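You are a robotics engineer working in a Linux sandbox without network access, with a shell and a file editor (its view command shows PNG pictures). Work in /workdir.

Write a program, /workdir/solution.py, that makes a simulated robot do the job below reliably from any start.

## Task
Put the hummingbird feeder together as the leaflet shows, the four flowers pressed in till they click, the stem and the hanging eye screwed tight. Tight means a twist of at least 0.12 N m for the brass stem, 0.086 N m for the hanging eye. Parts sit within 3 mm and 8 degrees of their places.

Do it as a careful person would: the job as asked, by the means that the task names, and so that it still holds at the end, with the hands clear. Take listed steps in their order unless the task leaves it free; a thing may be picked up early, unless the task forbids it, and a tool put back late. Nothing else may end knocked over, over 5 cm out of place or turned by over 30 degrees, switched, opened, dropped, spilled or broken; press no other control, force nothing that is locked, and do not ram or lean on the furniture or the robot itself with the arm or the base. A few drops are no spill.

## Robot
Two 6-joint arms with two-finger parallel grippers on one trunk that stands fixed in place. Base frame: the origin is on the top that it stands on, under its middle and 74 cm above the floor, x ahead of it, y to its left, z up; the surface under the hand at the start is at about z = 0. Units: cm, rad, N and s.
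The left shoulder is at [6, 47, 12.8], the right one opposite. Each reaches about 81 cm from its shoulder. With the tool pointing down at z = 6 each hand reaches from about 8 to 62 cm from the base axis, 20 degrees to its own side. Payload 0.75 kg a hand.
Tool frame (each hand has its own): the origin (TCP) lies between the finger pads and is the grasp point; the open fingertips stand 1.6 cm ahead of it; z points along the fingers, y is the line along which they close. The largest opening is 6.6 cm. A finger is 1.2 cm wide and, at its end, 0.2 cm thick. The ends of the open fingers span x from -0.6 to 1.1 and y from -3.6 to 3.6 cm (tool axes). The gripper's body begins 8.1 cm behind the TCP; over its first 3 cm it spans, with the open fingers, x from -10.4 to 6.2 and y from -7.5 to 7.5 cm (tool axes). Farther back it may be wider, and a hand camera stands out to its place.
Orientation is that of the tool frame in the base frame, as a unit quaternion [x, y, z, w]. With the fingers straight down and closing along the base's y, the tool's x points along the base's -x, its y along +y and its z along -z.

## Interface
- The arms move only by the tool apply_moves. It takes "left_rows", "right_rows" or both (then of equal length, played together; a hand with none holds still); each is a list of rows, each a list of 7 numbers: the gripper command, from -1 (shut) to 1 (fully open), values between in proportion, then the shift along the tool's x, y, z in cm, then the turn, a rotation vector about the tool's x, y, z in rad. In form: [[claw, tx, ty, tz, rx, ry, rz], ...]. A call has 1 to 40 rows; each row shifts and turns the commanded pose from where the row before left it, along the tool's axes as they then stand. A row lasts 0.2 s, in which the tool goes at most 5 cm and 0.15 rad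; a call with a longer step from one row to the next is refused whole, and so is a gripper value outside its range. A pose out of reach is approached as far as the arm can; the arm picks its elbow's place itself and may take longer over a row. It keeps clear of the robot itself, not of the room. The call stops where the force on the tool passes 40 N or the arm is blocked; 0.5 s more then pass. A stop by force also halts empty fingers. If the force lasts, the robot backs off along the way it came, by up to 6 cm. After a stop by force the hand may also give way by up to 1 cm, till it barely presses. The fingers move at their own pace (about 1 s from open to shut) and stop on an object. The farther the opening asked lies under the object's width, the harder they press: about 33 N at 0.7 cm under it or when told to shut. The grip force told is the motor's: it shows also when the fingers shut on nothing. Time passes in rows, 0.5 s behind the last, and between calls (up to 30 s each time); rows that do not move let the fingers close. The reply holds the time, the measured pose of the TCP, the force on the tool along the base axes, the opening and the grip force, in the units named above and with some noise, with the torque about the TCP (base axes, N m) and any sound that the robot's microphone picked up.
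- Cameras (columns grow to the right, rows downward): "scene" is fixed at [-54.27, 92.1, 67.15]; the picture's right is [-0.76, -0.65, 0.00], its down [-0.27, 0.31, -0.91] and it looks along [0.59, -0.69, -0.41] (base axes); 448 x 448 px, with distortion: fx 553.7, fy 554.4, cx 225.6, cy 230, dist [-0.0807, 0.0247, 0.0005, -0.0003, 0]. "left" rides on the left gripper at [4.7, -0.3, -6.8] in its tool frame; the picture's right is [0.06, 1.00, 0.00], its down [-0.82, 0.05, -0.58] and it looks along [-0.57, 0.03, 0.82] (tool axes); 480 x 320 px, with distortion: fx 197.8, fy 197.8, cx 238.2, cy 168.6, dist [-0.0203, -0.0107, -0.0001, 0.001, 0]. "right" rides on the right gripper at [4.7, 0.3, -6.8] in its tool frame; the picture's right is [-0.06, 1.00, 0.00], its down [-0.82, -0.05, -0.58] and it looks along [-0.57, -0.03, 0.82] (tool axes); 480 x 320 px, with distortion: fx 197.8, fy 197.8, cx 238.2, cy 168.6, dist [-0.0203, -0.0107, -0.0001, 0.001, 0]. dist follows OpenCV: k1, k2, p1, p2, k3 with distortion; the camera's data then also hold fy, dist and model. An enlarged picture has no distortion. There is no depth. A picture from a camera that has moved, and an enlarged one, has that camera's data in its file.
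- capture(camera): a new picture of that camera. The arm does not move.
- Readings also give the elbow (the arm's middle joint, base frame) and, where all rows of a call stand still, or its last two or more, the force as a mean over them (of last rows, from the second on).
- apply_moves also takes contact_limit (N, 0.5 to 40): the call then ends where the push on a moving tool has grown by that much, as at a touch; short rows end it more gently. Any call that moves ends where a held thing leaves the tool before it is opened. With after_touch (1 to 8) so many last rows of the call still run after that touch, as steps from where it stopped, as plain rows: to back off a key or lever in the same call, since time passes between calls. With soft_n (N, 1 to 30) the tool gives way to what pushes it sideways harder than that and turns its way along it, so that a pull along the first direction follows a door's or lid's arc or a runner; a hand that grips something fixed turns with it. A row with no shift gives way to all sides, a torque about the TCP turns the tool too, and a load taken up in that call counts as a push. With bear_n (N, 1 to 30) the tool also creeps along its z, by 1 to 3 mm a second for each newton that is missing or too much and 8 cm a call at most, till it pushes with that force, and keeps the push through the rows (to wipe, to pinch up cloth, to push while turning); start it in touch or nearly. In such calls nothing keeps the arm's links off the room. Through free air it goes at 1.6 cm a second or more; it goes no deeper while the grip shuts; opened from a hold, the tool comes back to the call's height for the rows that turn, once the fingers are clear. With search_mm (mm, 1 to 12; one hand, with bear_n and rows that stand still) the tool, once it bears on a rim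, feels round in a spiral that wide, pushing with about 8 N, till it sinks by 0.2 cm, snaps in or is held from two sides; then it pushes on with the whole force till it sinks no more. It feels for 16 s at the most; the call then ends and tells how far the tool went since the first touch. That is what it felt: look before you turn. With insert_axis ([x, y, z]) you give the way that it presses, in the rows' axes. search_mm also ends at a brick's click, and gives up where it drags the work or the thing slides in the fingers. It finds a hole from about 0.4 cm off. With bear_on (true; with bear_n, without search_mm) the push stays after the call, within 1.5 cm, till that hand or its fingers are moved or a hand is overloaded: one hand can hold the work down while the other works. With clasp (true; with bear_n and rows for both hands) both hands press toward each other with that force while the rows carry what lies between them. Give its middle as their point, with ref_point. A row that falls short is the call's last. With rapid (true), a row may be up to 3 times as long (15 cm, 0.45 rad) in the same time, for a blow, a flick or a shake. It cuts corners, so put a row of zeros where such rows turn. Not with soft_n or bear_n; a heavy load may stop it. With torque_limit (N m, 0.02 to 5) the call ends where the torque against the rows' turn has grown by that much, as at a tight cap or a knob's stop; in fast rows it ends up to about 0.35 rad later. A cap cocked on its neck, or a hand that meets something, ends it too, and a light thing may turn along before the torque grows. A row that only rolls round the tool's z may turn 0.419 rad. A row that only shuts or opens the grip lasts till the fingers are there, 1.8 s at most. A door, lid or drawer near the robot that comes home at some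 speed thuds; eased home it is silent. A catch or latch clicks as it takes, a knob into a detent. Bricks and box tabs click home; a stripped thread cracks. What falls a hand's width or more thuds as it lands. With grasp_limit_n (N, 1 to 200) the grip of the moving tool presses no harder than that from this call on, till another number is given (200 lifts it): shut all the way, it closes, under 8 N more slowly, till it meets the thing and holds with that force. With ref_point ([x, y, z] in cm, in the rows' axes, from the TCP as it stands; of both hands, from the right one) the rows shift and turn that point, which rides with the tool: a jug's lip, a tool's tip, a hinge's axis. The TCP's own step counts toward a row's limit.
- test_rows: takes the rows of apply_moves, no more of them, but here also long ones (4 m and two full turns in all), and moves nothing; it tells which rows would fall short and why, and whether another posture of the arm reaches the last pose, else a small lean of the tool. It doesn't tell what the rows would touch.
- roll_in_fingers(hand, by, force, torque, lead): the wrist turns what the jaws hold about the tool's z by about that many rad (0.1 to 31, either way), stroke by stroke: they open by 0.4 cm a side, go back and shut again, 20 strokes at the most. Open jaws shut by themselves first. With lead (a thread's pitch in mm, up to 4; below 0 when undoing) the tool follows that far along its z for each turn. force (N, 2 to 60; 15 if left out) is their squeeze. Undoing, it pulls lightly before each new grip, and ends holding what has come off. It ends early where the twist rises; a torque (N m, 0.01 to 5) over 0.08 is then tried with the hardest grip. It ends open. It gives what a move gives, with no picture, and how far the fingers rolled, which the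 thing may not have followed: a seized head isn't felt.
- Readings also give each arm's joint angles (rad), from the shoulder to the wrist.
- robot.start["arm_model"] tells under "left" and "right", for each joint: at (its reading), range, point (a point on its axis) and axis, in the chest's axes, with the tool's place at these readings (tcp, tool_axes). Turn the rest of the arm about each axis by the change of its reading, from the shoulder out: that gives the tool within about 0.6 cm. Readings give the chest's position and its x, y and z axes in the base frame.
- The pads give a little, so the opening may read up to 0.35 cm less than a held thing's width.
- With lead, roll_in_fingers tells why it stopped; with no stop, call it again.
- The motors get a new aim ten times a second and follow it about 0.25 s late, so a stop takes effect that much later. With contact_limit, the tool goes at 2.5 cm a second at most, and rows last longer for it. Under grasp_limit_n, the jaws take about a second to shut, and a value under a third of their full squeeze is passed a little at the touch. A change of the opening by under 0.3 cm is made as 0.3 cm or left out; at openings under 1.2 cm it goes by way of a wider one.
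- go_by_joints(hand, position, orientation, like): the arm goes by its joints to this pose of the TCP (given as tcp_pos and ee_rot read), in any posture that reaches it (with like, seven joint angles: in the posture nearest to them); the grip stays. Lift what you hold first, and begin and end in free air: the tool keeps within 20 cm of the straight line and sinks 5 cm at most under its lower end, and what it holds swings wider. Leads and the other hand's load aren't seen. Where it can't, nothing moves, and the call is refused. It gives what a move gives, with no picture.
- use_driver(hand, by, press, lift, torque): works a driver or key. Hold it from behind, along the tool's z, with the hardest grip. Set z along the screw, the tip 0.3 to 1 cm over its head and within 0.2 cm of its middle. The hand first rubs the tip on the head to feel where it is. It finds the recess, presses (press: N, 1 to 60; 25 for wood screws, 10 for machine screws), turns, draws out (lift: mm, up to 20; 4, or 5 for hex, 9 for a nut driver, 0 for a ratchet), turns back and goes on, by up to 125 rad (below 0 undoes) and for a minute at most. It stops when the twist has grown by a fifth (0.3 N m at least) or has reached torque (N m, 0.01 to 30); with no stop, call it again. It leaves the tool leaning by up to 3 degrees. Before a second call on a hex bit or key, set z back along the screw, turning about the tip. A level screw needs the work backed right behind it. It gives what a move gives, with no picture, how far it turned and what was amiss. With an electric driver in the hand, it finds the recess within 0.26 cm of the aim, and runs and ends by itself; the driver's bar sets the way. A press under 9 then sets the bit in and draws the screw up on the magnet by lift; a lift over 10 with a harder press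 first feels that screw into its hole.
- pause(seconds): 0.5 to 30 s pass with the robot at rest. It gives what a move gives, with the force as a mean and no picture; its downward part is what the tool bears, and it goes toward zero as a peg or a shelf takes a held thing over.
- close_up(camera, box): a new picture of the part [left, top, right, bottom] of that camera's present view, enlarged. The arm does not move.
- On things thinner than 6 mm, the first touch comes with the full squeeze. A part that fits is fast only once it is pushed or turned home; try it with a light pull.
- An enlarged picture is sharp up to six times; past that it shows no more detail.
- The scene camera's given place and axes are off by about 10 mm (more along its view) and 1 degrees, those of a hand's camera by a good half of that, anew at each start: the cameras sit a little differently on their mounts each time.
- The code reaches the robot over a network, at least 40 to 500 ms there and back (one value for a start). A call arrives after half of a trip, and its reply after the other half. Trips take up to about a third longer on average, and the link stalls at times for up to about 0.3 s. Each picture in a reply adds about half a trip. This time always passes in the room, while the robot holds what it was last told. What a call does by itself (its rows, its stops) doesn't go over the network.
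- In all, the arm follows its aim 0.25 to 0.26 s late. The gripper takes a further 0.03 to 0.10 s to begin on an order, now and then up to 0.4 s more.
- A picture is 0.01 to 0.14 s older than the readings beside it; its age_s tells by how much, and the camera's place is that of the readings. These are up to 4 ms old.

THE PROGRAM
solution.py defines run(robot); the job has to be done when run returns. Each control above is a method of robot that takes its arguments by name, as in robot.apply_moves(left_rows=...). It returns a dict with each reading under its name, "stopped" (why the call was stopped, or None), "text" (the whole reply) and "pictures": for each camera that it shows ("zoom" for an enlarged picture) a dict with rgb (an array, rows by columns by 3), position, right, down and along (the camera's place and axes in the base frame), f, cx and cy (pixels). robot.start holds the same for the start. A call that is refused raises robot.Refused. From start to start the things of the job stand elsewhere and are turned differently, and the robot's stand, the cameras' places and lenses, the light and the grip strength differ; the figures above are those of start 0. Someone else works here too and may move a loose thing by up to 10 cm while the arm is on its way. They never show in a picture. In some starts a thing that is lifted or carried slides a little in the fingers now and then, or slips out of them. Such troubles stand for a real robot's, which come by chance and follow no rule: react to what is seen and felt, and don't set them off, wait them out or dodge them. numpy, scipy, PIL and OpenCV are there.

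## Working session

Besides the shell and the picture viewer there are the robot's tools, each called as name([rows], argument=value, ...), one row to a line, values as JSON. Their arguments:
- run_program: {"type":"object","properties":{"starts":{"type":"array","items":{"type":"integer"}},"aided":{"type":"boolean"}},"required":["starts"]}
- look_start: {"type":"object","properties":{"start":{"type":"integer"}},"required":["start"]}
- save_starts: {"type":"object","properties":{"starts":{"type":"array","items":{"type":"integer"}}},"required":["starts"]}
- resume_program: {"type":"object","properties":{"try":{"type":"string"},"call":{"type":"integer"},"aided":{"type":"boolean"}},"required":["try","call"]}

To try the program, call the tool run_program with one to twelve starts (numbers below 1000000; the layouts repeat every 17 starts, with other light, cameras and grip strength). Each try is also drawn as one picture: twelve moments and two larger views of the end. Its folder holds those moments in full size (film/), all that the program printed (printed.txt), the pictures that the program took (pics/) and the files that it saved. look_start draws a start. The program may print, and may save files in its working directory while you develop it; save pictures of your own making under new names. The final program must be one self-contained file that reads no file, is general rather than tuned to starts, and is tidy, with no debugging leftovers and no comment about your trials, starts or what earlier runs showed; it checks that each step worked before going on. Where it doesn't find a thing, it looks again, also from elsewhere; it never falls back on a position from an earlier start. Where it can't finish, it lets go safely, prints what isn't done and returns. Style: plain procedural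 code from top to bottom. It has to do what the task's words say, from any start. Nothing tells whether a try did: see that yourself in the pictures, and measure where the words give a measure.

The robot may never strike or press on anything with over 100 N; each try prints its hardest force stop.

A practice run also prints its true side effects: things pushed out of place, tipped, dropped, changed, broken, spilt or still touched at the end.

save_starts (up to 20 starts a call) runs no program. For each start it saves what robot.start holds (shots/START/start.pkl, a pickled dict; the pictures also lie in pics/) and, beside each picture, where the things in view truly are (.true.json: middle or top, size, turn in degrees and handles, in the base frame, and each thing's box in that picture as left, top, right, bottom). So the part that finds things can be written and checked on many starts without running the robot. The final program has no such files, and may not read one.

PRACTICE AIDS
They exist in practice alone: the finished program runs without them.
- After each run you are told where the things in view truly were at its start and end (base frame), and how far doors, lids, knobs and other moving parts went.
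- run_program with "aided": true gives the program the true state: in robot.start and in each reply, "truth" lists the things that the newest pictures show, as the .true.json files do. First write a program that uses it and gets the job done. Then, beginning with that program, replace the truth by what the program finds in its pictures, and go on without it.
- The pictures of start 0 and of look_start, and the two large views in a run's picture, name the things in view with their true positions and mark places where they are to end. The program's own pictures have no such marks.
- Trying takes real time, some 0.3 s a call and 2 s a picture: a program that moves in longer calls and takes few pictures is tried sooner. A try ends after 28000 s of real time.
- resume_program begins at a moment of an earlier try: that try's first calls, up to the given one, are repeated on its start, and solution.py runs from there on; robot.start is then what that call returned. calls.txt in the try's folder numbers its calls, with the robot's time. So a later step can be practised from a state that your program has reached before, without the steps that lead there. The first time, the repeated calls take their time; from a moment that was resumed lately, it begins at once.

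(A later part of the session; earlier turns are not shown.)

```bash
cd /workdir && cat src/h_room.py src/i_handling.py
```

```text
# ---------------------------------------------------------------- room to move

GAP_STEPS = np.array([0, 0.25, 0.5, 0.75, 1.0, 1.5, 2.0, 3.0, 4.0])
PEGS = np.array([[2.8, -4, 2.6], [2.8, 4, 2.6]])
# The gripper's rail, body, bracket and camera: opposite corners in the tool frame.
HAND_BOXES = [((-2.2, -7.5, -10), (2.2, 7.5, -7.6)), ((-4.2, -2.8, -22), (2.2, 2.8, -8)),
              ((-11.3, -2.5, -13.5), (-4, 2.5, -9)), ((2, -1, -9.4), (6.3, 1, -7.3))]
ELBOW_ROOM = 50.5  # how far to the side an elbow may go


def arm_points(hand, q, width, load=None):
    """Points of the hand, its load and the forearm's underside at joint readings q, and the gap each needs."""
    boxes = [np.stack(np.meshgrid(*[np.linspace(a, b, int((b - a) / 1.8) + 2) for a, b in zip(*box)]), axis=-1) for box in HAND_BOXES]
    points = np.vstack([*finger_points(width), *[box.reshape(-1, 3) for box in boxes]])
    if load:
        points = np.vstack([points, placed(skin(load["kind"])[::11], load["held"])])
    pos, rot, elbow = forward(hand, np.nan_to_num(q) + state["errors"][hand][:6])
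    wrist = pos - WRIST_TO_TCP * rot[..., 2]
    forearm = np.linspace(wrist, elbow, 15, axis=-2) - 3 * UP
    need = np.concatenate([np.interp(points[:, 2], [-7, 1.55], [1.3, 0.3]), np.full(15, 2.5)])
    return np.concatenate([points @ np.swapaxes(rot, -1, -2) + pos[..., None, :], forearm], axis=-2), need


def height_map(skip=None, hand=None):
    """How high things stand on the table, but for one part; with a hand given, the other arm counts too."""
    heights = np.maximum(state["fixtures"], np.where(on_block(PLAN), BLOCK[2], 0))
    clouds = [part_points(part) for part in state["parts"] if part is not skip and "held" not in part]
    clouds += [placed(circle(0.3, 0) + peg, state["block"]) for peg in PEGS]
    if hand:
        clouds.append(arm_points(OTHER[hand], joints(OTHER[hand]), opening(OTHER[hand]))[0])
    points = np.vstack(clouds)
    np.maximum.at(heights, plan_cells(points), points[:, 2])
    return np.float32(np.where(heights > 0, heights, -10))


def relief(heights):
    """For each spot, the greatest height within each of GAP_STEPS."""
    sizes = 2 * np.round(GAP_STEPS[1:] / PLAN_CELL).astype(int) + 1
    return np.dstack([cv2.dilate(heights, cv2.getStructuringElement(cv2.MORPH_ELLIPSE, (size, size))) for size in sizes])


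def gaps(maps, points):
    return np.hypot(np.maximum(points[..., 2:] - maps[plan_cells(points)], 0), GAP_STEPS[:-1]).min(axis=-1) + 1e-3


def strain(hand, q):
    """How near postures come to the joints' ends and to full stretch; infinite where they cannot be had."""
    q = np.nan_to_num(q)
    room = np.maximum(np.minimum(q - JOINT_LOW, JOINT_HIGH - q), 1e-3)
    cost = ((0.12 / room) ** 2).sum(axis=-1) + (0.4 / np.maximum(q[..., 2] - UPPER_ARM_BEND, 1e-3)) ** 2
    return np.where((cost < 12) & (abs(forward(hand, q)[2][..., 1]) < ELBOW_ROOM), cost, np.inf)


def effort(hand, pos, rot, width, maps):
    """The cost of each of these tool poses, by strain and by lack of room; infinite where there is none."""
    q = joints_for(hand, pos, rot)
    cost = strain(hand, q)
    able = np.isfinite(cost)
    if able.any():
        points, need = arm_points(hand, q[able], width)
        tight = need / gaps(maps, points)
        free = (tight.max(axis=1) < 1.4) & (points[..., 2] > 0.6 * need).all(axis=1)
        cost[able] += np.where(free, 2 * tight.max(axis=1) ** 2 + 0.03 * (tight ** 4).sum(axis=1), np.inf)
    return cost


def cheapest(hand, pos, rot, width, extra=0.0, skip=None):
    cost = effort(hand, pos, rot, width, relief(height_map(skip, hand))) + extra
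    if not np.isfinite(cost.min()):
        raise Trouble("the %s hand finds no room" % hand)
    return pos[cost.argmin()], rot[cost.argmin()]


def lifted(hand, pose, by):
    """A pose that much higher: straight above if the arm reaches there with ease, else by the shoulder."""
    above = shifted(pose, max(by, 0) * UP)
    return above if by <= 0 or strain(hand, joints_for(hand, *above)) < 3 else raised(hand, pose, by)


def load_of(hand):
    return next((part for part in state["parts"] if "held" in part and part["hand"] == hand), None)


def travel(hand, goal):
    """Go up, across and down to a pose, no higher than it takes to clear everything."""
    start, maps, ways = tool_pose(hand), relief(height_map(hand=hand)), []
    for detour in (False, True):
        for height in range(3, 34, 3):
            ends = [lifted(hand, pose, height - pose[0][2]) for pose in (start, goal)]
            stops = [joints_for(hand, *pose) for pose in ends]
            if detour:
                stops.insert(1, joints_for(hand, *survey_pose(hand, 28, 20, height, -0.8, 0, 0)))
            if np.isnan(stops).any():
                continue
            route = np.vstack([sweep(hand, a, b) for a, b in zip(stops, stops[1:])])
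            points, need = arm_points(hand, route, opening(hand), load_of(hand))
            room = (np.minimum(gaps(maps, points), points[..., 2]) - need).min(axis=1)
            if abs(forward(hand, route)[2][:, 1]).max() < ELBOW_ROOM + 1:
                ways.append((min(room.min(), 1.5) - 0.01 * height - 0.3 * detour, ends, route))
                if room.min() > 1.5:
                    break
    room, ends, route = max(ways, key=lambda way: way[0], default=(-9, None, None))
    if room < -1:
        raise Trouble("the %s arm finds no way" % hand)
    if ends[0][0][2] > start[0][2] + 0.5:
        go(hand, ends[0])
    follow(hand, route)
    if ends[1][0][2] > goal[0][2] + 0.5:
        go(hand, goal)


def park_pose(hand):
    return survey_pose(hand, 33, 38, 25, 0, 0, 0)


def park(hand):
    if np.linalg.norm(tool_pose(hand)[0] - park_pose(hand)[0]) > 5:
        travel(hand, park_pose(hand))


def land(hand, goal, point, clear, limit=11, step=0.6, below=0.0):
    """From clear cm above, bring a point of the tool down on its goal; False if it meets something first."""
    go(hand, raised(hand, goal, clear))
    settle(hand, goal, point)
    return sink(hand, point, placed(point, goal)[2] - below, limit, step)


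def ease(hand):
    """Take the push off what the hand rests on."""
    for _ in range(3):
        if push(hand) > 6:
            bear(hand, 2)


def press(hand, force):
    """Build up a downward push of about this many N on what the hand rests on."""
    for _ in range(9):
        if push(hand) < force - 1.5:
            bear(hand, force)


# ---------------------------------------------------------------- picking up and putting down

# Where a part is gripped along its axis, how deep between the fingers, its width there, the opening
# to come with, the greatest squeeze, and by how much the fingers may be out of line with its axis.
GRIPS = {"dish": (3.6, 1.2, 1.75, 4.4, 200, 0.46), "cover": (2.2, 0.8, 3.4, 5.6, 200, 0.31),
         "flower": (1.7, 0.5, 2.7, 4.8, 200, 0.48), "stem": (6.6, 1.2, 1.3, 4.0, 200, 0.08),
         "moat": (1.6, 0.9, 5.33, 6.6, 15, 0.31), "eye": (0.9, 0.55, 1.8, 4.0, 200, 0.08)}
TILTS = np.array([-0.66, -0.55, -0.45, -0.3, -0.15, 0, 0.15, 0.3, 0.45, 0.6, 0.75, 0.87])
YAWS = np.arange(24) * np.pi / 12
TIP, PAD = np.array([0.3, 0, 1.55]), np.array([0.3, 0, 0])
RIGHTS_ITSELF = 0.36  # a part let go at less than this tilt comes to stand
WORK_REACH = 54.0


def tipped(pose):
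    return np.arccos(np.clip(pose[1][2, 2], -1, 1))


def grip_poses(kind, pose, yaw, tilt):
    """Tool poses that grip a part, with the fingertips clear of what it lies on."""
    along, depth = GRIPS[kind][:2]
    rot = tilted(yaw, tilt)
    tip = placed(UP * (4.5 if kind == "stem" and tipped(pose) > 0.5 else along), pose) + depth * rot[..., 2]
    tip[..., 2] = np.maximum(tip[..., 2], placed(skin(kind), pose)[:, 2].min() + 0.3 + 0.55 * abs(np.sin(tilt)))
    return tip - rot @ TIP, rot


def best_grip(kind, pose, maps, hovering=None):
    """The grip that holds a part ready for its seat, or else one to set it down in a better way."""
    axis = pose[1][:, 2]
    if 0.25 < tipped(pose) < 2.9:
        yaws = bearing(axis) + np.array([0, np.pi])
    else:
        yaws = bearing(pose[1][:, 0]) + np.pi / 8 * np.array([-1, 1, 7, 9]) if kind == "eye" else YAWS
    yaws, tilts = (each.ravel() for each in np.meshgrid(yaws, TILTS))
    skew = wrapped(np.arctan2(heading(yaws) @ axis, axis[2]) + tilts)
    righting = np.clip(skew, TILTS[0], TILTS[-1])
    left = abs(skew - righting)
    gains = left < (1.75 if tipped(pose) > 2.5 else RIGHTS_ITSELF)
    pos, rot = grip_poses(kind, pose, yaws, tilts)
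    grips = []
    for hand in HANDS:
        ready = (abs(skew) <= GRIPS[kind][5]) & (reach_of(hand, state["site"]) < WORK_REACH)
        cost = effort(hand, pos, rot, GRIPS[kind][3], maps)
        cost += np.where(ready, 8 * skew ** 2, np.where(gains, 8 + 4 * left, 18) + tilts ** 2)
        cost += 0.3 * np.sin(yaws - bearing(pose[0] - state["shoulder"][hand])) ** 2
        if hand == hovering:
            cost += 0.7 * np.linalg.norm(turn_between(tool_pose(hand)[1], rot), axis=1) - 1.5
        best = cost.argmin()
        grips.append({"cost": cost[best], "hand": hand, "yaw": yaws[best], "tilt": tilts[best], "ready": ready[best],
                      "putting tilt": np.where(gains, righting, tilts)[best]})
    return min(grips, key=lambda grip: grip["cost"])


def identify(hand, part):
    """Look down at a part and note how it lies."""
    views = look(hand, surroundings(part, 1.5))
    score, pose = recognise(part["kind"], centre(part), views[:1], 2.0)
    if score < LIKELY:
        raise Trouble("the %s is not where it was" % part["kind"])
    part["pose"] = grounded(part["kind"], pose)


def sight_loose(views, part):
    """Where these pictures show a part whose pose is nearly known."""
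    pose, share = locate(single(part["kind"]), [part["pose"]], views[:1], 0.8, [0.5, 0.5, 0.2], [0.02, 0.02, 0.1])
    if share < 0.2:
        raise Trouble("the %s is not where it was" % part["kind"])
    return pose


def sight_held(views, part):
    """Where these pictures show a held part; the holding hand's own also tell its place in the fingers."""
    kind, hand, tool = part["kind"], part["hand"], tool_pose(part["hand"])
    if abs(opening(hand) - GRIPS[kind][2]) > 0.6:
        raise Trouble("the %s is not in the fingers" % kind)
    own = views[0]["hand"] == hand
    pivots = np.arange(-3, 4) * 0.04 if own and kind in ("stem", "cover", "dish") else [0]
    poses = [compose(tool, compose((TIP - about(1, pivot) @ TIP, about(1, pivot)), part["held"])) for pivot in pivots]
    give = ([0.3, 0.15, 0.06], [0.02, 0.02, 0.15]) if own else ([1, 1, 0.4], [0.02, 0.02, 0.15])
    pose, share = locate(single(kind), poses, views[:1], 0.7 if own else 2.0, *give, tool[1])
    if share < 0.2:
        raise Trouble("the %s does not sit in the fingers as it should" % kind)
    if own:
        part["held"] = compose(inverse(tool), pose)
    return pose


def take(part):
    """Pick up a part; returns the hand and whether it holds the part ready for its seat."""
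    kind, hand, looked_from = part["kind"], None, None
    width, wide, squeeze = GRIPS[kind][2:5]
    for _ in range(6):
        grip = best_grip(kind, part["pose"], relief(height_map(part)), hand)
        if not np.isfinite(grip["cost"]):
            raise Trouble("no hand can get at the %s" % kind)
        goal = grip_poses(kind, part["pose"], grip["yaw"], grip["tilt"])
        if grip["hand"] == hand and np.linalg.norm(placed(-5 * UP, goal) - placed(-5 * UP, looked_from)) < 2 \
                and np.linalg.norm(turn_between(goal[1], looked_from[1])) < 0.4:
            break
        hand, looked_from = grip["hand"], goal
        park(OTHER[hand])
        set_claw(hand, wide)
        travel(hand, lifted(hand, goal, part_points(part)[:, 2].max() + 3.5 - placed(TIP, goal)[2]))
        identify(hand, part)
    else:
        raise Trouble("the pictures disagree on how the %s lies" % kind)
    go(hand, raised(hand, goal, 2.5))
    seen = sight_loose(look(hand, surroundings(part, 0.5)), part)
    goal = grip_poses(kind, seen, grip["yaw"], grip["tilt"])
    settle(hand, goal, TIP, 0.1)
    if not sink(hand, TIP, placed(TIP, goal)[2], 11, 0.6) and placed(TIP, tool_pose(hand))[2] > placed(TIP, goal)[2] + 0.5:
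        raise Trouble("the fingers came down on something beside the %s" % kind)
    set_claw(hand, 0, grasp_limit_n=squeeze)
    held = compose(inverse(tool_pose(hand)), seen)
    held = shifted(held, [0, -placed(GRIPS[kind][0] * UP, held)[1], 0])
    if abs(opening(hand) - width) > 0.6:
        raise Trouble("the fingers missed the %s" % kind)
    part.update({"hand": hand, "held": held, "putting tilt": grip["putting tilt"]})
    go(hand, lifted(hand, tool_pose(hand), 4))
    sight_held(look(hand, surroundings(part, 0.5)), part)
    return hand, grip["ready"]


def skew_of(part):
    """The tilt of the tool at which the held part is upright."""
    axis = part["held"][1][:, 2]
    return np.arctan2(-axis[0], -axis[2])


def let_go(hand, part):
    """Open the fingers and draw them back from a part that has been set down."""
    ease(hand)
    part["pose"] = compose(tool_pose(hand), part.pop("held"))
    set_claw(hand, GRIPS[part["kind"]][3])
    withdraw(hand)


def withdraw(hand):
    pos, rot = tool_pose(hand)
    go(hand, lifted(hand, (pos - 4 * abs(rot[2, 0]) * rot[:, 2], rot), 4))


def lying_after(kind, pose):
    """How a part comes to rest when it is let go in this pose."""
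    tilt = 0 if tipped(pose) < RIGHTS_ITSELF else np.pi if tipped(pose) > 2.5 else next(t for t in REST_TILTS[kind] if 0 < t < 3)
    rot = about(2, bearing(pose[1][:, 2]) + np.pi / 2) @ about(0, tilt) if tilt else about(2, bearing(pose[1][:, 0]))
    return resting(kind, middle_of(single(kind), pose), rot, 0)


def put_down(hand, part, spots):
    """Set the held part down on the best of these spots, turned so that it is easy to take again."""
    kind, (foot, held_rot) = part["kind"], part["held"]
    maps = relief(height_map(hand=hand))
    tilt = skew_of(part) if abs(skew_of(part) - part["putting tilt"]) < 0.1 else part["putting tilt"]
    options = []
    for rot in tilted(YAWS, tilt):
        pos = spots + resting(kind, np.zeros(3), rot @ held_rot, 0)[0] - rot @ foot
        cost = effort(hand, pos + 0.15 * UP, np.broadcast_to(rot, (len(pos), 3, 3)), GRIPS[kind][3], maps)
        cost += 0.03 * np.linalg.norm(pos - tool_pose(hand)[0], axis=1) + 0.002 * (reach_of(hand, spots) - 38) ** 2
        if reach_of(hand, state["site"]) >= WORK_REACH:
            cost += np.maximum(reach_of(OTHER[hand], spots) - 52, 0)
        options += [(cost[i], (pos[i], rot)) for i in np.argsort(cost)[:4] if np.isfinite(cost[i])]
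    if not options:
        raise Trouble("there is no room to set the %s down" % kind)
    options.sort(key=lambda option: option[0])
    if tipped(compose(options[0][1], part["held"])) > RIGHTS_ITSELF:
        options = [(cost + best_grip(kind, lying_after(kind, compose(goal, part["held"])), maps)["cost"], goal) for cost, goal in options]
    goal = min(options, key=lambda option: option[0])[1]
    travel(hand, lifted(hand, goal, 4))
    go(hand, raised(hand, goal, 1.8))
    sight_held(look(hand, surroundings(part, 0.5)), part)
    settle(hand, goal, TIP, 0.3)
    sink(hand, TIP, placed(TIP, goal)[2] - 1.0, 9, 0.3)
    let_go(hand, part)
    part["pose"] = lying_after(kind, part["pose"])


def put_aside(hand, part):
    """Set the held part down on open table, away from where the feeder is built."""
    size = max(RADIUS[part["kind"]], LENGTH[part["kind"]] / 2)
    room = distance_transform_edt((height_map() < 0) & state["table"], sampling=PLAN_CELL)[::10, ::10]
    spots = np.pad(PLAN[::10, ::10], ((0, 0), (0, 0), (0, 1)))
    room = np.minimum(room, np.linalg.norm(spots - state["site"], axis=2) - RADIUS["cover"])
    room[(reach_of(hand, spots) > 56) | (reach_of(hand, spots) < 20)] = 0
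    put_down(hand, part, spots[room > max(min(room.max() - 2, size + 4), size + 1)])


def loose(kind):
    return [part for part in state["parts"] if part["kind"] == kind and "seat" not in part]


def fetch(kind):
    """Get a part of this kind into a hand, ready for its seat; it is turned over on the table as often as that takes."""
    if not loose(kind):
        raise Trouble("no %s is to be seen" % kind)
    part = min(loose(kind), key=lambda part: best_grip(kind, part["pose"], relief(height_map(part)))["cost"])
    for _ in range(6):
        hand, ready = take(part)
        if ready and abs(skew_of(part)) < GRIPS[kind][5] + 0.1:
            return hand, part
        put_aside(hand, part)
    raise Trouble("the %s does not come to lie so that it can be fitted" % kind)
```

```bash
cd /workdir && cat src/j_assembly.py src/z_run.py
```

```text
# ---------------------------------------------------------------- putting the feeder together

SEAT = {"dish": 0.0, "cover": 2.1, "flower": 2.3, "stem": 4.8, "moat": 13.3, "eye": 15.3}  # height of each part's foot
# Heights of a part's foot where it meets its seat if it is out of line, and where it has surely gone in.
ENTRY = {"cover": (3.8, 2.7), "flower": (3.2, 2.85), "stem": (5.9, 5.62), "moat": (16.2, 15.3), "eye": (16.2, 16.1)}
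PITCH = 0.1
# For each screw: the wrist's stroke, the twist that ends it, and the turns from entry to seat.
SCREWS = {"stem": (4.6, 0.065, 6), "eye": (np.pi, 0.1, 7)}
MISSES = [(0, 0), (0, 0), (0.15, 0), (-0.15, 0), (0, 0.15), (0, -0.15), (0.3, 0), (-0.3, 0)]


def fitted(kind=None):
    return [part for part in state["parts"] if "seat" in part and kind in (None, part["kind"])]


def note_feeder(pose):
    state["feeder"] = pose[0] * [1, 1, 0], about(2, bearing(pose[1][:, 0]))
    state["site"] = state["feeder"][0]
    for part in fitted():
        part["pose"] = compose(state["feeder"], part["seat"])


def note_fitted(part, spot):
    """From now on the part goes with the feeder, its foot on this spot of it."""
    part["seat"] = spot, about(2, bearing(part["pose"][1][:, 0]) - bearing(state["feeder"][1][:, 0]))
    note_feeder(state["feeder"])


def sight_feeder(views, within=1.5):
    """Where these pictures show the feeder, as far as it is built."""
    stack = [(kind, round(part["seat"][0][2], 1)) for kind in ("cover", "dish", "stem", "moat") for part in fitted(kind)]
    in_front = [part_points(part) for part in state["parts"] if "held" in part] + list(map(part_points, fitted("flower")))
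    views = [hiding(view, in_front) for view in views[::-1]]
    turns = np.arange(-6, 7) * 0.12 if fitted("cover") else [0]
    poses = [compose(state["feeder"], (np.zeros(3), about(2, angle))) for angle in turns]
    give = [1, 1, 0.3], [0.015, 0.015, 0.1]
    pose, share = fit(shape(*stack), locate(shape(*stack), poses, views[:1], within, *give)[0], views, *give)
    if share < 0.2:
        raise Trouble("the feeder is not where it was")
    note_feeder(pose)
    return pose


def watch(hand):
    """Set a hand so that its camera sees the feeder from the side."""
    yaws, heights = (each.ravel() for each in np.meshgrid(YAWS, [9, 13, 17]))
    pos = state["site"] - 20 * heading(yaws) + np.outer(heights, UP)
    set_claw(hand, FULL_OPENING)
    travel(hand, cheapest(hand, pos, tilted(yaws, 0.35), FULL_OPENING, 0.1 * heights + np.cos(yaws + SIDE[hand] * np.pi / 2) * -1))


def aim(hand, part, entry, viewer):
    """The tool pose that sets the held part on a spot of the feeder, in line with it; both are taken from one picture."""
    if viewer != hand:
        sight_held([capture(hand)], part)
    target = part_points(fitted("dish")[0]) if viewer != hand else placed(circle(1, 0) + entry, state["feeder"])
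    views = look(viewer, np.vstack([surroundings(part, 0.3), target]))
    seen, feeder = sight_held(views, part), sight_feeder(views)
    tool, foot = tool_pose(hand), part["held"][0]
    rot = turn(np.cross(tool[1] @ part["held"][1][:, 2], feeder[1][:, 2] if viewer == hand else UP)) @ tool[1]
    return placed(foot, tool) + placed(entry, feeder) - seen[0] - rot @ foot, rot


def enter(hand, part, spot, yaws, viewer):
    """Bring the held part down till it has gone into its seat, above a spot of the feeder."""
    kind = part["kind"]
    top, inside = ENTRY[kind]
    entry, rot = spot + top * UP, tilted(yaws, skew_of(part))
    pos = placed(entry, state["feeder"]) - rot @ part["held"][0]
    extra = strain(hand, joints_for(hand, pos + 2 * UP, rot))
    pos, rot = cheapest(hand, pos, rot, GRIPS[kind][3], extra, fitted("stem")[0] if kind in ("moat", "eye") else None)
    aside = (RADIUS[kind] + 0.3) * unit(rot[:, 0] * [-1, -1, 0]) + 1.8 * UP if viewer == hand else 3.6 * UP
    travel(hand, lifted(hand, (pos + aside * [1, 1, 0], rot), aside[2] + 1))
    for miss in MISSES:
        go(hand, (pos + aside, rot))
        pos, rot = aim(hand, part, entry, viewer)
        goal = pos + about(2, bearing(rot[:, 0]))[:, :2] @ miss, rot
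        foot = part["held"][0]
        land(hand, goal, foot, 2.6 if kind == "cover" else 1.2, 10, 0.25, top - inside + 0.25)
        sunk = placed(foot, goal)[2] - placed(foot, tool_pose(hand))[2]
        if viewer == hand:
            off = aim(hand, part, entry, viewer)[0] - tool_pose(hand)[0]
        if sunk > top - inside:
            return
        go(hand, raised(hand, goal, aside[2]))
    raise Trouble("the %s does not go into its seat" % kind)


def choose_site():
    """The spot for the feeder that both arms reach best, with as few small parts in the way as may be."""
    dish = loose("dish")[0]
    spots = np.vstack([np.pad(PLAN[::2, ::2].reshape(-1, 2), ((0, 0), (0, 1))), dish["pose"][0] * [1, 1, 0]])
    cost = sum(0.12 * np.maximum(reach_of(hand, spots) - 48, 0) ** 2 for hand in HANDS)
    cost[-1] -= 2
    for mask, room in ((state["fixtures"] > 0, 12.8), (on_block(PLAN), 7.8), (~state["table"], 10)):
        cost += 50 * np.maximum(room - distance_transform_edt(~mask, sampling=PLAN_CELL)[plan_cells(spots)], 0)
    for peg in placed(PEGS, state["block"]):
        cost += 50 * np.maximum(12 - np.linalg.norm((spots - peg)[:, :2], axis=1), 0)
    for part in state["parts"]:
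        distance = np.linalg.norm((spots - centre(part))[:, :2], axis=1)
        if part["kind"] == "cover":
            cost += 50 * np.maximum(RADIUS["cover"] + RADIUS["dish"] + 1 - distance, 0)
        elif part is not dish:
            cost += distance < in_the_way(part)
    return spots[cost.argmin()]


def in_the_way(part):
    """How near to the feeder's middle a loose part is under the cover or too close to it for the fingers."""
    return RADIUS["cover"] + RADIUS[part["kind"]] + 1


def set_dish():
    if not loose("dish"):
        raise Trouble("no dish is to be seen")
    dish = loose("dish")[0]
    state["site"] = site = choose_site()
    for part in state["parts"]:
        if part["kind"] in ("flower", "moat", "eye") and np.linalg.norm((centre(part) - site)[:2]) < in_the_way(part):
            put_aside(take(part)[0], part)
    if np.linalg.norm((centre(dish) - site)[:2]) > 0.5:
        put_down(take(dish)[0], dish, site[None])
    state["feeder"] = dish["pose"]
    note_fitted(dish, np.zeros(3))


def fit_cover():
    hand, cover = fetch("cover")
    watch(OTHER[hand])
    spoke = tilted(YAWS, skew_of(cover)) @ cover["held"][1] @ heading(np.pi / 4)
    enter(hand, cover, np.zeros(3), YAWS[np.cos(4 * (bearing(spoke) - 1.1)) > 0.4], OTHER[hand])
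    foot = cover["held"][0]
    sink(hand, foot, placed(foot, tool_pose(hand))[2] - 1.2, 10, 0.2)
    let_go(hand, cover)
    state["feeder"] = state["feeder"][0], cover["pose"][1]
    note_fitted(cover, SEAT["cover"] * UP)
    sight_feeder([capture(hand)])


def clicked():
    return any("snap" in line or "click" in line for line in state["heard"])


def press_home(hand, force):
    """Push down harder and harder, up to this many N, till there is a click."""
    state["heard"].clear()
    for _ in range(20):
        if clicked() or push(hand) > force:
            break
        bear(hand, push(hand) + 6)
    return clicked()


def fit_flower():
    hand, flower = fetch("flower")
    taken = [part["seat"][0] for part in fitted("flower")]
    port = max((port * [1, 1, 0] for port in PORTS if all(np.linalg.norm((port - spot)[:2]) > 1 for spot in taken)),
               key=lambda port: -reach_of(hand, placed(port, state["feeder"])))
    state["heard"].clear()
    enter(hand, flower, port, YAWS, hand)
    home = clicked() or press_home(hand, 24)
    let_go(hand, flower)
    note_fitted(flower, port + SEAT["flower"] * UP)
    sight_feeder([capture(hand)])
    if not home:
        raise Trouble("a flower did not click")


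def hold_feeder(hand):
    """Press on the cover with shut fingers, between two flowers and leaning away from the stem."""
    gap, turned = (each.ravel() for each in np.meshgrid(np.pi / 4 + np.arange(4) * np.pi / 2, np.arange(-4, 5) * 0.15))
    spots = placed(5.6 * heading(gap) + (SEAT["cover"] + 1.05) * UP, state["feeder"])
    rot, point = tilted(gap + bearing(state["feeder"][1][:, 0]) + turned, -0.66), TIP - [0.55, 0, 0]
    pos, rot = cheapest(hand, spots - rot @ point + 0.6 * UP, rot, 0, 2 * turned ** 2)
    set_claw(hand, 0)
    travel(hand, (pos + 4 * UP, rot))
    if land(hand, (pos - 0.6 * UP, rot), point, 1.5, 15, 0.25, 1.5):
        raise Trouble("the %s hand does not meet the cover" % hand)


def wound_back(hand, kind):
    """The yaw from which a whole stroke can be made."""
    return bearing(state["site"] - state["shoulder"][hand]) + SCREWS[kind][0] / 2


def regrip(hand, part, yaw):
    """Look where a part stands on its thread and take hold of it afresh; returns the height of its foot."""
    kind = part["kind"]
    along, depth, _, wide = GRIPS[kind][:4]
    goal = grip_poses(kind, part["pose"], yaw, 0.0)
    go(hand, raised(hand, goal, 0.8))
    feeder = sight_feeder([capture(hand)])
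    goal = grip_poses(kind, compose(feeder, part["seat"]), yaw, 0.0)
    settle(hand, goal, TIP, 0.1)
    sink(hand, TIP, placed(TIP, goal)[2], 11, 0.3)
    set_claw(hand, 0)


def screw_down(hand, part):
    """Turn the part that the hand has set on its thread, stroke by stroke, till it is seated."""
    kind = part["kind"]
    stroke, twist, turns = SCREWS[kind]
    turned, yaw = 0.0, bearing(-tool_pose(hand)[1][:, 0])
    while turned < turns + 3:
        press(hand, 7)
        before = joints(hand)[5]
        stopped = roll(hand, stroke, PAD, 0.14, torque_limit=twist)
        angle = joints(hand)[5] - before
        turned += angle / (2 * np.pi)
        part["seat"] = UP * max(SEAT[kind] + PITCH * (turns - turned), SEAT[kind]), part["seat"][1] @ about(2, -angle)
        ease(hand)
        set_claw(hand, GRIPS[kind][3])
        if stopped and turned > turns - 1.5:
            return
        roll(hand, -angle, PAD)
        if stopped:
            press(OTHER[hand], 15)
        regrip(hand, part, yaw)
    raise Trouble("the %s does not come to its seat" % kind)


def start_thread(kind):
    """Set the stem or the eye on its thread, with the other hand holding the feeder down."""
    hand, part = fetch(kind)
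    enter(hand, part, np.zeros(3), np.array([wound_back(hand, kind)]), hand)
    part["pose"] = compose(tool_pose(hand), part.pop("held"))
    note_fitted(part, UP * (SEAT[kind] + PITCH * SCREWS[kind][2]))
    hold_feeder(OTHER[hand])
    return hand, part


def tighten_stem(hand):
    """The shaft is too thin for the full twist, so take the eight-sided foot from the side and swing round it."""
    point, outward = TIP + [0.55, 0, 0], bearing(state["site"] - state["shoulder"][hand])

    def at_foot(yaw):
        return foot - tilted(yaw, 0.68) @ point, tilted(yaw, 0.68)

    foot = state["site"] + (SEAT["stem"] + 0.5) * UP
    set_claw(hand, 4.6)
    pos, rot = at_foot(outward + 0.5)
    go(hand, lifted(hand, tool_pose(hand), 8))
    travel(hand, (pos - 12 * rot[:, 2], rot))
    press(OTHER[hand], 22)
    go(hand, (pos - 3 * rot[:, 2], rot))
    foot = placed((SEAT["stem"] + 0.5) * UP, sight_feeder([capture(hand)]))
    go(hand, at_foot(outward + 0.5))
    settle(hand, at_foot(outward + 0.5), point, 0.1)
    set_claw(hand, 0, grasp_limit_n=200)
    lag, on_flats = aimed_joints(hand) - joints(hand), 0
    for yaw in outward + np.arange(0.4, -0.65, -0.1):
        drive(hand, [joints_for(hand, *at_foot(yaw + ahead)) + lag for ahead in (0.05, 0)], rest=2)
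        on_flats += bool(on_flats or opening(hand) < 2.59)
        if on_flats > 4:
            break
    set_claw(hand, 4.6)
    pos, rot = tool_pose(hand)
    go(hand, (pos - 12 * rot[:, 2], rot))


def release_feeder(hand):
    withdraw(hand)
    park(hand)


def fit_stem():
    hand, stem = start_thread("stem")
    screw_down(hand, stem)
    tighten_stem(hand)
    release_feeder(OTHER[hand])


def fit_moat():
    hand, moat = fetch("moat")
    enter(hand, moat, np.zeros(3), YAWS, hand)
    foot = moat["held"][0]
    go(hand, shifted(tool_pose(hand), -1.0 * UP))
    sink(hand, foot, SEAT["moat"] - 1, 9, 0.25)
    let_go(hand, moat)
    note_fitted(moat, SEAT["moat"] * UP)
    sight_feeder([capture(hand)])


def tighten_eye(hand, eye):
    press(OTHER[hand], 22)
    yaw = bearing(eye["pose"][1][:, 0]) - np.pi / 8
    yaw = wound_back(hand, "eye") + wrapped(2 * (yaw - wound_back(hand, "eye"))) / 2
    regrip(hand, eye, yaw)
    twists = []
    for _ in range(14):
        roll(hand, 0.09, PAD, 0.05, rest=2)
        twists.append(state["reading"][hand + "_moment"][2])
        if len(twists) > 2 and np.mean(twists[-3:]) > 0.22:
            break
    set_claw(hand, GRIPS["eye"][3])


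def fit_eye():
    hand, eye = start_thread("eye")
    screw_down(hand, eye)
    note_feeder(state["feeder"])
    tighten_eye(hand, eye)
    withdraw(hand)
    release_feeder(OTHER[hand])


# ---------------------------------------------------------------- the job

def begin(robot):
    start = robot.start
    state.clear()
    state.update(robot=robot, reading=start, wood={}, tips={}, heard=[], errors={hand: np.zeros(12) for hand in HANDS},
                 claw=dict.fromkeys(HANDS, FULL_OPENING), trail={hand: -JOG / 4 for hand in HANDS})
    state["shoulder"] = {hand: np.add(start["arm_model"][hand]["point"][1], start["chest position"]) for hand in HANDS}
    state["aim"] = {hand: read_pose(hand) for hand in HANDS}


def fly(hand, goal):
    follow(hand, sweep(hand, joints(hand), joints_for(hand, *goal)))


def survey():
    views = []
    for hand in HANDS:
        fly(hand, park_pose(hand))
    for hand in HANDS:
        for pose in SURVEY:
            fly(hand, survey_pose(hand, *pose))
            views.append(capture(hand))
        fly(hand, park_pose(hand))
    return views


def free_hands():
    """Set down what the hands hold and take them out of the way."""
    for hand in HANDS:
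        part = load_of(hand)
        if part and opening(hand) < GRIPS[part["kind"]][2] - 0.6:
            state["parts"] = [other for other in state["parts"] if other is not part]
        elif not part and opening(hand) > 0.3:
            ease(hand)
            set_claw(hand, max(state["claw"][hand], opening(hand) + 1.5))
        if tool_pose(hand)[0][2] < 22:
            withdraw(hand)
    for hand in HANDS:
        if load_of(hand):
            park(OTHER[hand])
            put_aside(hand, load_of(hand))
        park(hand)
        set_claw(hand, FULL_OPENING)


def look_around():
    views = survey()
    plan = plan_view(views)[0]
    state["parts"] = fitted() if fitted("cover") else []
    for kind, needed in NEEDED.items():
        if len(fitted(kind)) < needed:
            state["parts"] += spot_parts(kind, views, plan, state["parts"])[:needed - len(fitted(kind))]


def run(robot):
    begin(robot)
    views = survey()
    calibrate(views)
    take_stock(views)
    steps = {"dish": set_dish, "cover": fit_cover, "flower": fit_flower, "stem": fit_stem, "moat": fit_moat, "eye": fit_eye}
    setbacks = 0
    while setbacks < 3:
        due = [kind for kind in steps if len(fitted(kind)) < NEEDED[kind]]
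        if not due:
            break
        try:
            steps[due[0]]()
        except Trouble as trouble:
            print("Trouble:", trouble)
            setbacks += 1
            free_hands()
            look_around()
    for hand in HANDS:
        park(hand)
```

```bash
cd /workdir && cat src/d_shapes.py src/e_fitting.py src/dev.py
```

```text
# ---------------------------------------------------------------- shapes

# Cross sections (radius, height) of the parts, which are round but for the details in part_edges.
SECTIONS = {
    "dish": [[(0, 0.25), (0.9, 0.25), (0.9, 4.4), (0.7, 4.7), (0.3, 4.7), (0.3, 5.9), (0, 5.9)]],
    "cover": [[(0.98, 0.9), (2, 0.9), (2, 0), (7.6, 0), (7.6, 0.9), (7.4, 1.1), (1.72, 1.1), (1.72, 2.7), (0.98, 2.7)],
              [(9.15, 0), (9.55, 0), (9.55, 0.5), (9.15, 0.5)]],
    "flower": [[(0, 0), (0.33, 0), (0.46, 0.88), (0.85, 0.95), (1.2, 1.45), (1.3, 2.1), (1.2, 2.1), (1.05, 1.5),
                (0.52, 1.15), (0.52, 1.9), (0.19, 2.05), (0.19, 1.2), (0, 1.2)]],
    "stem": [[(0.3, 0), (1.35, 0), (1.35, 1.4), (0.7, 1.4), (0.7, 8.5), (0.3, 8.5), (0.3, 11.4), (0, 11.4), (0, 1), (0.3, 1)]],
    "moat": [[(0.35, 0), (2.5, 0), (2.7, 2), (2.4, 2), (2.3, 0.3), (0.8, 0.3), (0.8, 2), (0.35, 2)]],
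    "eye": [[(0.3, 0), (0.95, 0), (0.95, 1.6), (0, 1.6), (0, 0.9), (0.3, 0.9)]]}
DISH_WALL = [(6.4, 0.25), (6.7, 0), (7.0, 2.7), (6.8, 2.7)]  # clear, so it hides nothing
PETALS = (1.485, 0.155, 2.15)  # mean radius, its swing and the height of the flower's rim
RING = (1.17, 0.23, 2.9)  # the eye's ring: radius, the wire's radius and the height of its middle
PORT_RADIUS, PORTS = 0.5, 4.7 * about(2, np.arange(4) * np.pi / 2)[:, :, 0] + 1.1 * UP
LENGTH = {"dish": 5.9, "cover": 2.7, "flower": 2.2, "stem": 11.4, "moat": 2.0, "eye": 4.3}
RADIUS = {"dish": 7.0, "cover": 9.6, "flower": 1.5, "stem": 1.35, "moat": 2.7, "eye": 1.4}
COLOUR = {"dish": "pale", "cover": "red", "flower": "yellow", "stem": "brass", "moat": "green", "eye": "brass"}
SYMMETRY = {"cover": 4, "flower": 5, "eye": 2}
CELL = 0.05


def circle(radius, height, count=None):
    angle = np.linspace(0, 2 * np.pi, count or int(14 + 22 * np.sqrt(radius)), endpoint=False)
    return np.column_stack([radius * np.cos(angle), radius * np.sin(angle), np.full_like(angle, height)])


def crease(points):
    """Edge rows (point, direction, radius, slope, side) of a sharp closed edge."""
    along = unit(np.roll(points, -1, axis=0) - np.roll(points, 1, axis=0))
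    return np.column_stack([points, along, np.tile([0, 0, 1], (len(points), 1))])


def flanks(points, along, radius, slope):
    """Edge rows of both outlines of a round surface whose axis runs through these points."""
    rows = np.column_stack([points, np.broadcast_to(along, points.shape), radius + 0 * points[:, 0], slope + 0 * points[:, 0]])
    return np.vstack([np.column_stack([rows, np.full(len(rows), side)]) for side in (-1, 1)])


def petals():
    points = circle(1, 0, 60)
    return points * (PETALS[0] + PETALS[1] * np.cos(5 * np.arctan2(points[:, 1:2], points[:, :1]))) + PETALS[2] * UP


def ring():
    return circle(RING[0], 0, 40)[:, [0, 2, 1]] + RING[2] * UP


def part_edges(kind):
    rows = []
    for section in map(np.array, SECTIONS[kind] + [DISH_WALL] * (kind == "dish")):
        sides = np.roll(section, -1, axis=0) - section
        bends = np.sum(unit(sides) * unit(np.roll(sides, 1, axis=0)), axis=1)
        for (radius, z), (out, up), bend in zip(section, sides, bends):
            if radius > 0 and bend < 0.75 and not (kind == "flower" and z > 2.05):
                rows.append(crease(circle(radius, z)))
            if radius > 0 and up > 0.25:
                share = np.linspace(0, 1, int(3 + 5 * up ** 0.7))[1:-1]
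                rows.append(flanks(np.outer(z + up * share, UP), UP, radius + out * share, -out / up))
    if kind == "cover":
        rows += [crease(circle(PORT_RADIUS, 0) + port) for port in PORTS]
        for spoke in about(2, np.pi / 4 + np.arange(4) * np.pi / 2):
            rows.append(flanks(np.outer([7.9, 8.3, 8.7], spoke[:, 0]) + 0.25 * UP, spoke[:, 0], 0.27, 0))
    if kind == "flower":
        rows.append(crease(petals()))
    if kind == "eye":
        rows.append(flanks(ring(), crease(ring())[:, 3:6], RING[1], 0))
    return np.vstack(rows)


@cache
def skin(kind):
    """Points all over a part's surface."""
    step, points = max(LENGTH[kind], 2 * RADIUS[kind]) / 40, []
    for section in map(np.array, SECTIONS[kind] + [DISH_WALL + [(0, 0)]] * (kind == "dish")):
        for start, end in zip(section, np.roll(section, -1, axis=0)):
            for radius, z in np.linspace(start, end, int(np.linalg.norm(end - start) / step) + 1, endpoint=False):
                points.append(circle(radius, z, int(6.3 * radius / step) + 1))
    if kind == "flower":
        points += [petals() * [share, share, 1] for share in (0.9, 0.95, 1)]
    if kind == "eye":
        points += [ring() + RING[1] * way for way in np.vstack([np.eye(3), -np.eye(3)])]
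    return np.vstack(points)


@cache
def shape(*stack):
    """Edges and cross-section map of parts (kind, height) that share an axis."""
    edges, solid = [], np.zeros((int(20 / CELL), int(10 / CELL)), np.uint8)
    for kind, z in stack:
        rows = part_edges(kind) + z * np.eye(9)[2]
        edges.append(rows[rows[:, 2] > 3] if kind == "dish" and len(stack) > 1 else rows)
        for section in SECTIONS[kind]:
            cv2.fillPoly(solid, [np.round(np.add(section, [0, z + 0.5]) / CELL).astype(np.int32)], 1)
    return {"stack": stack, "edges": np.vstack(edges), "solid": cv2.erode(solid, np.ones((3, 3))) > 0,
            "middle": UP * (stack[0][1] + LENGTH[stack[0][0]] / 2)}


def single(kind):
    return shape((kind, 0))


# ---------------------------------------------------------------- fitting shapes to pictures

def outline(model, pose, view, anywhere=False):
    """The edge points of a shape that the camera sees: points, normals of their sight planes, pixels,
    normals in the picture, pixels per cm along these, and which rows of the shape they are."""
    cam_pos, cam_rot = camera(view)
    lens = (cam_pos - pose[0]) @ pose[1]
    points, axis, (radius, slope, side) = model["edges"][:, :3], model["edges"][:, 3:6], model["edges"].T[6:, :, None]
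    along = np.sum((points - lens) * axis, axis=1, keepdims=True)
    across = points - lens - along * axis
    cos = -(slope * along + radius) / np.linalg.norm(across, axis=1, keepdims=True)
    out = cos * unit(across) + side * np.sqrt(np.maximum(1 - cos ** 2, 1e-6)) * np.cross(axis, unit(across))
    points, normals = points + radius * out, unit(out + slope * axis) @ pose[1].T
    sight = points + np.geomspace(0.1, 14, 26)[:, None, None] * unit(lens - points)
    cells = np.stack([np.hypot(sight[..., 0], sight[..., 1]), sight[..., 2] + 0.5], axis=-1) / CELL
    cells = np.clip(cells + 0.5, 0, np.subtract(model["solid"].shape[::-1], 1)).astype(int)
    points = points @ pose[1].T + pose[0]
    pixels = project(view, points)
    rows = np.flatnonzero(~model["solid"][cells[..., 1], cells[..., 0]].any(axis=0) & (abs(cos[:, 0]) < 0.97)
                          & (pixels[:, 0] > -999 if anywhere else in_sight(view, points, pixels)))
    flat = normals[rows] @ cam_rot[:, :2]
    scale = view["lens"][0, 0] / np.linalg.norm(flat, axis=1) / ((points[rows] - cam_pos) @ cam_rot[:, 2])
    return points[rows], normals[rows], pixels[rows], unit(flat), scale, rows


def middle_of(model, pose):
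    return pose[0] + pose[1] @ model["middle"]


def nearest_edges(view, pixels, normals, reach):
    """Offsets along the normals to the best edge within about reach pixels, and how clear each is (0 to 1)."""
    step = max(0.5, reach / 10, 0.3 * view["zoom"])
    offsets = step * np.arange(-int(2 * reach / step) - 3, int(2 * reach / step) + 4)
    strips = (pixels[:, None] + offsets[:, None] * normals[:, None])
    beside = 0.7 * view["zoom"] * normals[:, None, ::-1] * [1, -1]
    colour = sum(cv2.remap(view["rgb"], np.float32(strips + k * beside), None, cv2.INTER_LINEAR,
                           borderMode=cv2.BORDER_REPLICATE) for k in (-1, 0, 1)) / 3
    change = np.linalg.norm(colour[:, 2:] - colour[:, :-2], axis=2) * view["zoom"] / step
    change /= np.sqrt(np.linalg.norm(colour[:, 1:-1], axis=2) + 40)
    before, here, after = change[:, :-2], change[:, 1:-1], change[:, 2:]
    peaks = offsets[2:-2] + step * (after - before) / np.maximum(4 * here - 2 * before - 2 * after, 1e-6)
    clear = np.where((here > before) & (here >= after), here ** 2 / (here ** 2 + 1), 0)
    best = np.arange(len(pixels)), np.argmax(clear * np.exp(-0.5 * (peaks / reach) ** 2), axis=1)
    return np.where(clear[best] > 0, peaks[best], 0), clear[best]


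def fit(model, pose, views, shift, twist, axes=np.eye(3)):
    """The pose that lays a shape's edges on those of the pictures, and the share of its edges that are found.
    shift and twist say how far off the given pose may be, along and about the axes."""
    expected, middle = pose, middle_of(model, pose)
    stiffness = block_diag(*(axes / np.square(give) @ axes.T for give in (shift, twist)))
    for reach in np.geomspace(3.0, 0.7, 9):
        centre = middle_of(model, pose)
        matrix = stiffness.copy()
        pull = -stiffness @ np.concatenate([centre - middle, turn_between(expected[1], pose[1])])
        found = []
        for view in views:
            points, normals, pixels, flat, scale, _ = outline(model, pose, view)
            if len(points) > 5:
                noise = view["zoom"] ** 0.7
                off, clear = nearest_edges(view, pixels, flat, reach * noise)
                weight = clear / (1 + (off / (0.7 * reach * noise)) ** 2) ** 2
                slopes = np.column_stack([normals, np.cross(points - centre, normals)]) * scale[:, None]
                matrix += slopes.T * weight @ slopes / (1.5 * noise) ** 2
                pull += slopes.T * weight @ off / (1.5 * noise) ** 2
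                found += list(clear * np.exp(-0.5 * (off / noise) ** 2))
        change = np.linalg.solve(matrix, pull)
        rot = turn(change[3:]) @ pose[1]
        pose = centre + change[:3] - rot @ model["middle"], rot
    return pose, sum(found) / (len(found) + 10)


def clues(view, colour, step):
    """A coarse map, in cells of step pixels, of the edges' direction (doubled), the colour's match and what is in sight."""
    small = [cv2.resize(np.float32(image), None, fx=1 / step, fy=1 / step, interpolation=cv2.INTER_AREA)
             for image in (view["rgb"], colours(view)[colour], finger_mask(view) | view.get("covered", False))]
    level = np.sqrt(np.linalg.norm(small[0], axis=2, keepdims=True) + 40)
    slope = (cv2.Sobel(small[0], -1, 1, 0) + 1j * cv2.Sobel(small[0], -1, 0, 1)) / level / 4
    doubled = (slope ** 2).sum(axis=2) / ((abs(slope) ** 2).sum(axis=2) + 2)
    field = np.dstack([doubled.real, doubled.imag, np.tanh(small[1] / 0.1), np.ones_like(small[1])]) * (small[2] < 0.3)[..., None]
    return np.pad(cv2.GaussianBlur(np.float32(field), (0, 0), 0.6), ((1, 1), (1, 1), (0, 0)))


def search(model, poses, view, within, level=UP):
    """Slide each pose, by up to within cm across the level, to where it suits the picture best.
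    Returns (score, pose), the best first."""
    kind, height = model["stack"][0]
    cam_pos, cam_rot = camera(view)
    per_cm = view["lens"][0, 0] / max((middle_of(model, poses[0]) - cam_pos) @ cam_rot[:, 2], 3)
    step = max(1.0, per_cm * max(0.07 * np.sqrt(RADIUS[kind]), within / 20))
    field = clues(view, COLOUR[kind], step)
    span = int(within * per_cm / step)
    offsets = np.argwhere(np.hypot(*np.ogrid[-span:span + 1, -span:span + 1]) <= span) - span

    def under(cells):
        x, y = np.moveaxis(np.clip(cells + offsets[:, None] + 1, 0, np.subtract(field.shape[1::-1], 1)), -1, 0)
        return field[y, x]

    found = []
    for pose in poses:
        pixels, flat = outline(model, pose, view, anywhere=True)[2:4]
        some = slice(None, None, len(pixels) // 200 + 1)
        doubled, edges = (flat[some] @ [1, 1j]) ** 2, under(((pixels[some] + 0.5) // step).astype(int))
        score = (edges[..., 0] @ doubled.real + edges[..., 1] @ doubled.imag) / (edges[..., 3].sum(axis=1) + 0.15 * len(doubled) + 1)
        cells = (project(view, (skin(kind) + height * UP) @ pose[1].T + pose[0]) + 0.5) // step
        cells = np.unique(cells @ [1, 1j])
        area = under(np.column_stack([cells.real, cells.imag]).astype(int)[::len(cells) // 150 + 1])
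        score += 0.4 * area[..., 2].sum(axis=1) / (area[..., 3].sum(axis=1) + 0.15 * area.shape[1])
        middle = middle_of(model, pose)
        ray = cam_rot @ np.linalg.solve(view["lens"], np.append(project(view, middle) + step * offsets[score.argmax()], 1))
        found.append((score.max(), shifted(pose, cam_pos + ray * ((middle - cam_pos) @ level) / (ray @ level) - middle)))
    return sorted(found, key=lambda each: -each[0])


def locate(model, poses, views, within, shift, twist, axes=np.eye(3)):
    """The best fit near any of these poses, and the share of its edges that are found."""
    found = search(model, poses, views[0], within, axes[:, 2])
    if within > 1:
        found = search(model, [pose for _, pose in found[:6]], views[0], within / 3, axes[:, 2])
    fits = [fit(model, pose, views, shift, twist, axes) for _, pose in found[:3]]
    return max(fits, key=lambda each: each[1])


def spun(pose, kind, step):
    """A pose with all the turns about the part's axis that look different."""
    span = 2 * np.pi / SYMMETRY[kind] if kind in SYMMETRY else step
    return [(pose[0], pose[1] @ about(2, angle)) for angle in np.arange(0, span - 1e-6, step)]


# ================================================================ DEV ONLY
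import pickle, time, traceback, copy, sys
np.set_printoptions(precision=2, suppress=True, linewidth=170)
LOG = []; EVENTS = []; FIXED = {}
class Spy:
    def __init__(s, robot): s.r = robot; s.start = robot.start; s.Refused = robot.Refused; s.n = 0; s.truth = robot.start.get('truth')
    def __getattr__(s, name):
        def call(**kw):
            r = getattr(s.r, name)(**kw); s.n += 1
            if r.get('truth'): s.truth = r['truth']
            e = {k: v for k, v in r.items() if k not in ('pictures', 'text')}
            e['pictures'] = {c: dict(p, rgb=cv2.imencode('.jpg', p['rgb'][..., ::-1], [1, 97, cv2.IMWRITE_JPEG_SAMPLING_FACTOR, cv2.IMWRITE_JPEG_SAMPLING_FACTOR_444])[1]) for c, p in r.get('pictures', {}).items()}
            if e['pictures']: e['state'] = copy.deepcopy({k: state[k] for k in ('parts', 'feeder', 'site', 'claw', 'aim', 'trail', 'errors') if k in state})
            heard = [l for l in r['text'].splitlines() if l.startswith('heard')]; e['heard'] = heard
            LOG.append((name, kw, e))
            if r.get('stopped'): say('stopped:', r['stopped'][:90])
            if heard: say(*heard)
            return r
        return call
DEPTH = [0]
def say(*a): print('%4d %5.0f %s' % (state['robot'].n, state['reading']['clock'], ' ' * DEPTH[0]), *a)
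def dev_truth(name, near=None):
    T = [t for t in (state['robot'].truth or []) if name in t['name'] and (name != 'feeder')]
    return sorted(T, key=lambda t: 0 if near is None else np.linalg.norm(t['centre'] - near))
def vs(kind, pose):
    c = middle_of(single(kind), pose); T = dev_truth(kind, c)
    return '%s %s t%.0f' % (kind, c, np.degrees(tipped(pose))) + (' | true t%d err %s' % (T[0]['tilt'], c - T[0]['centre']) if T else '')
LAST = {}
def trace(name, before=None, after=None):
    f = globals().get(name)
    if f is None: return
    def g(*a, **k):
        if before: say(name, before(*a, **k))
        DEPTH[0] += bool(before)
        try: r = f(*a, **k)
        finally: DEPTH[0] -= bool(before)
        LAST[name] = r
        if after:
            t = after(r, *a, **k)
            if t is not None: say(name + ':', t)
        if name in ('sight_held', 'sight_feeder', 'sight_loose', 'aim'): EVENTS.append((state['robot'].n, name, copy.deepcopy(r), a[1]['kind'] if len(a) > 1 and isinstance(a[1], dict) else None))
        return r
    globals()[name] = g
def hand_state(h): return '%s tip %s push %.1f w %.2f' % (h[0].upper(), placed(TIP, tool_pose(h)), push(h), opening(h))
for n in ('set_dish', 'fit_cover', 'fit_flower', 'fit_stem', 'fit_moat', 'fit_eye', 'recover', 'look_around', 'tighten_stem', 'tighten_eye', 'hold_feeder', 'screw_down', 'press_flower'): trace(n, lambda *a: '=====')
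for n in ('fit', 'locate', 'recognise', 'best_grip'): trace(n)
for n in ('take_stock', 'look_around'): trace(n, None, lambda r, *a: ' '.join('%s%.0f%s' % (p['kind'], np.degrees(tipped(p['pose'])), centre(p)[:2].round().astype(int)) for p in state['parts']))
trace('choose_site', None, lambda r: r)
trace('take', lambda p: p['kind'], lambda r, p: '%s %s skew %.2f foot %s' % (hand_state(r[0]), r[1], skew_of(p), p['held'][0]))
trace('identify', None, lambda r, h, p: '%s %.2f %s  grip %s' % (h, LAST['recognise'][0], vs(p['kind'], LAST['recognise'][1]), {k: round(float(v), 2) for k, v in LAST['best_grip'].items() if k != 'hand'}))
trace('sight_loose', None, lambda r, v, p: '%.2f %s' % (LAST['locate'][1], vs(p['kind'], r)))
trace('sight_held', None, lambda r, v, p: '%.2f %s  held %s ax %s' % (LAST['locate'][1], vs(p['kind'], r), p['held'][0], p['held'][1][:2, 2]))
trace('sight_feeder', None, lambda r, v, *a: '%.2f %s lean %s' % (LAST['fit'][1], vs('cover', compose(r, (2.1 * UP, np.eye(3)))) if fitted('cover') else vs('dish', r), r[1][:2, 2]))
trace('put_down', lambda h, p, s: p['kind'], lambda r, h, p, s: vs(p['kind'], p['pose']))
trace('enter', lambda h, p, *a: p['kind'])
def aim_note(r, h, p, entry, viewer):
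    tool = tool_pose(h); d = placed(p['held'][0], r) - placed(p['held'][0], tool); A = about(2, bearing(tool[1][:, 0])); t = ''
    T, F = dev_truth(p['kind'], placed(p['held'][0], tool)), dev_truth('cover' if fitted('cover') else 'dish')
    if T and F and p['kind'] != 'flower': t = 'true %s' % (np.append(np.subtract(F[0]['centre'], T[0]['centre'])[:2], entry[2] - T[0]['foot_top_z'][0]) @ A)
    elif T: t = 'true z %.2f' % (entry[2] - T[0]['foot_top_z'][0])
    return 'move %s %s' % (d @ A, t)
trace('aim', None, aim_note)
trace('sink', None, lambda r, h, pt, z, *a: '%s gap %.2f %s' % (r, placed(pt, tool_pose(h))[2] - z, hand_state(h)))
trace('press_home', None, lambda r, h, f: '%s %s' % (r, hand_state(h)))
trace('roll', None, lambda r, h, a, *b, **k: None if a < 0 else 'q5 %.2f Mz %.2f %s other %.0f' % (joints(h)[5], state['reading'][h + '_moment'][2], hand_state(h), push(OTHER[h])))
main_run = run
def run(robot):
    t0 = time.time()
    try:
        main_run(Spy(robot))
    except Exception:
        print(' > '.join('%s:%d' % (f.name, f.lineno) for f in traceback.extract_tb(sys.exc_info()[2]) if f.name != 'g'), repr(sys.exc_info()[1]))
    finally:
        st = {k: v for k, v in robot.start.items() if k != 'pictures'}
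        pickle.dump(dict(start=st, log=LOG, events=EVENTS, fixed={k: state.get(k) for k in ('errors', 'wood', 'tips', 'table', 'fixtures', 'block')}), open('log.pkl', 'wb'))
        print('\n' * 3 + (' ' * 79 + '\n') * 40, 'calls', len(LOG), 'real', round(time.time() - t0), 'cpu', round(time.process_time()), 'clock', state['reading']['clock'])
```

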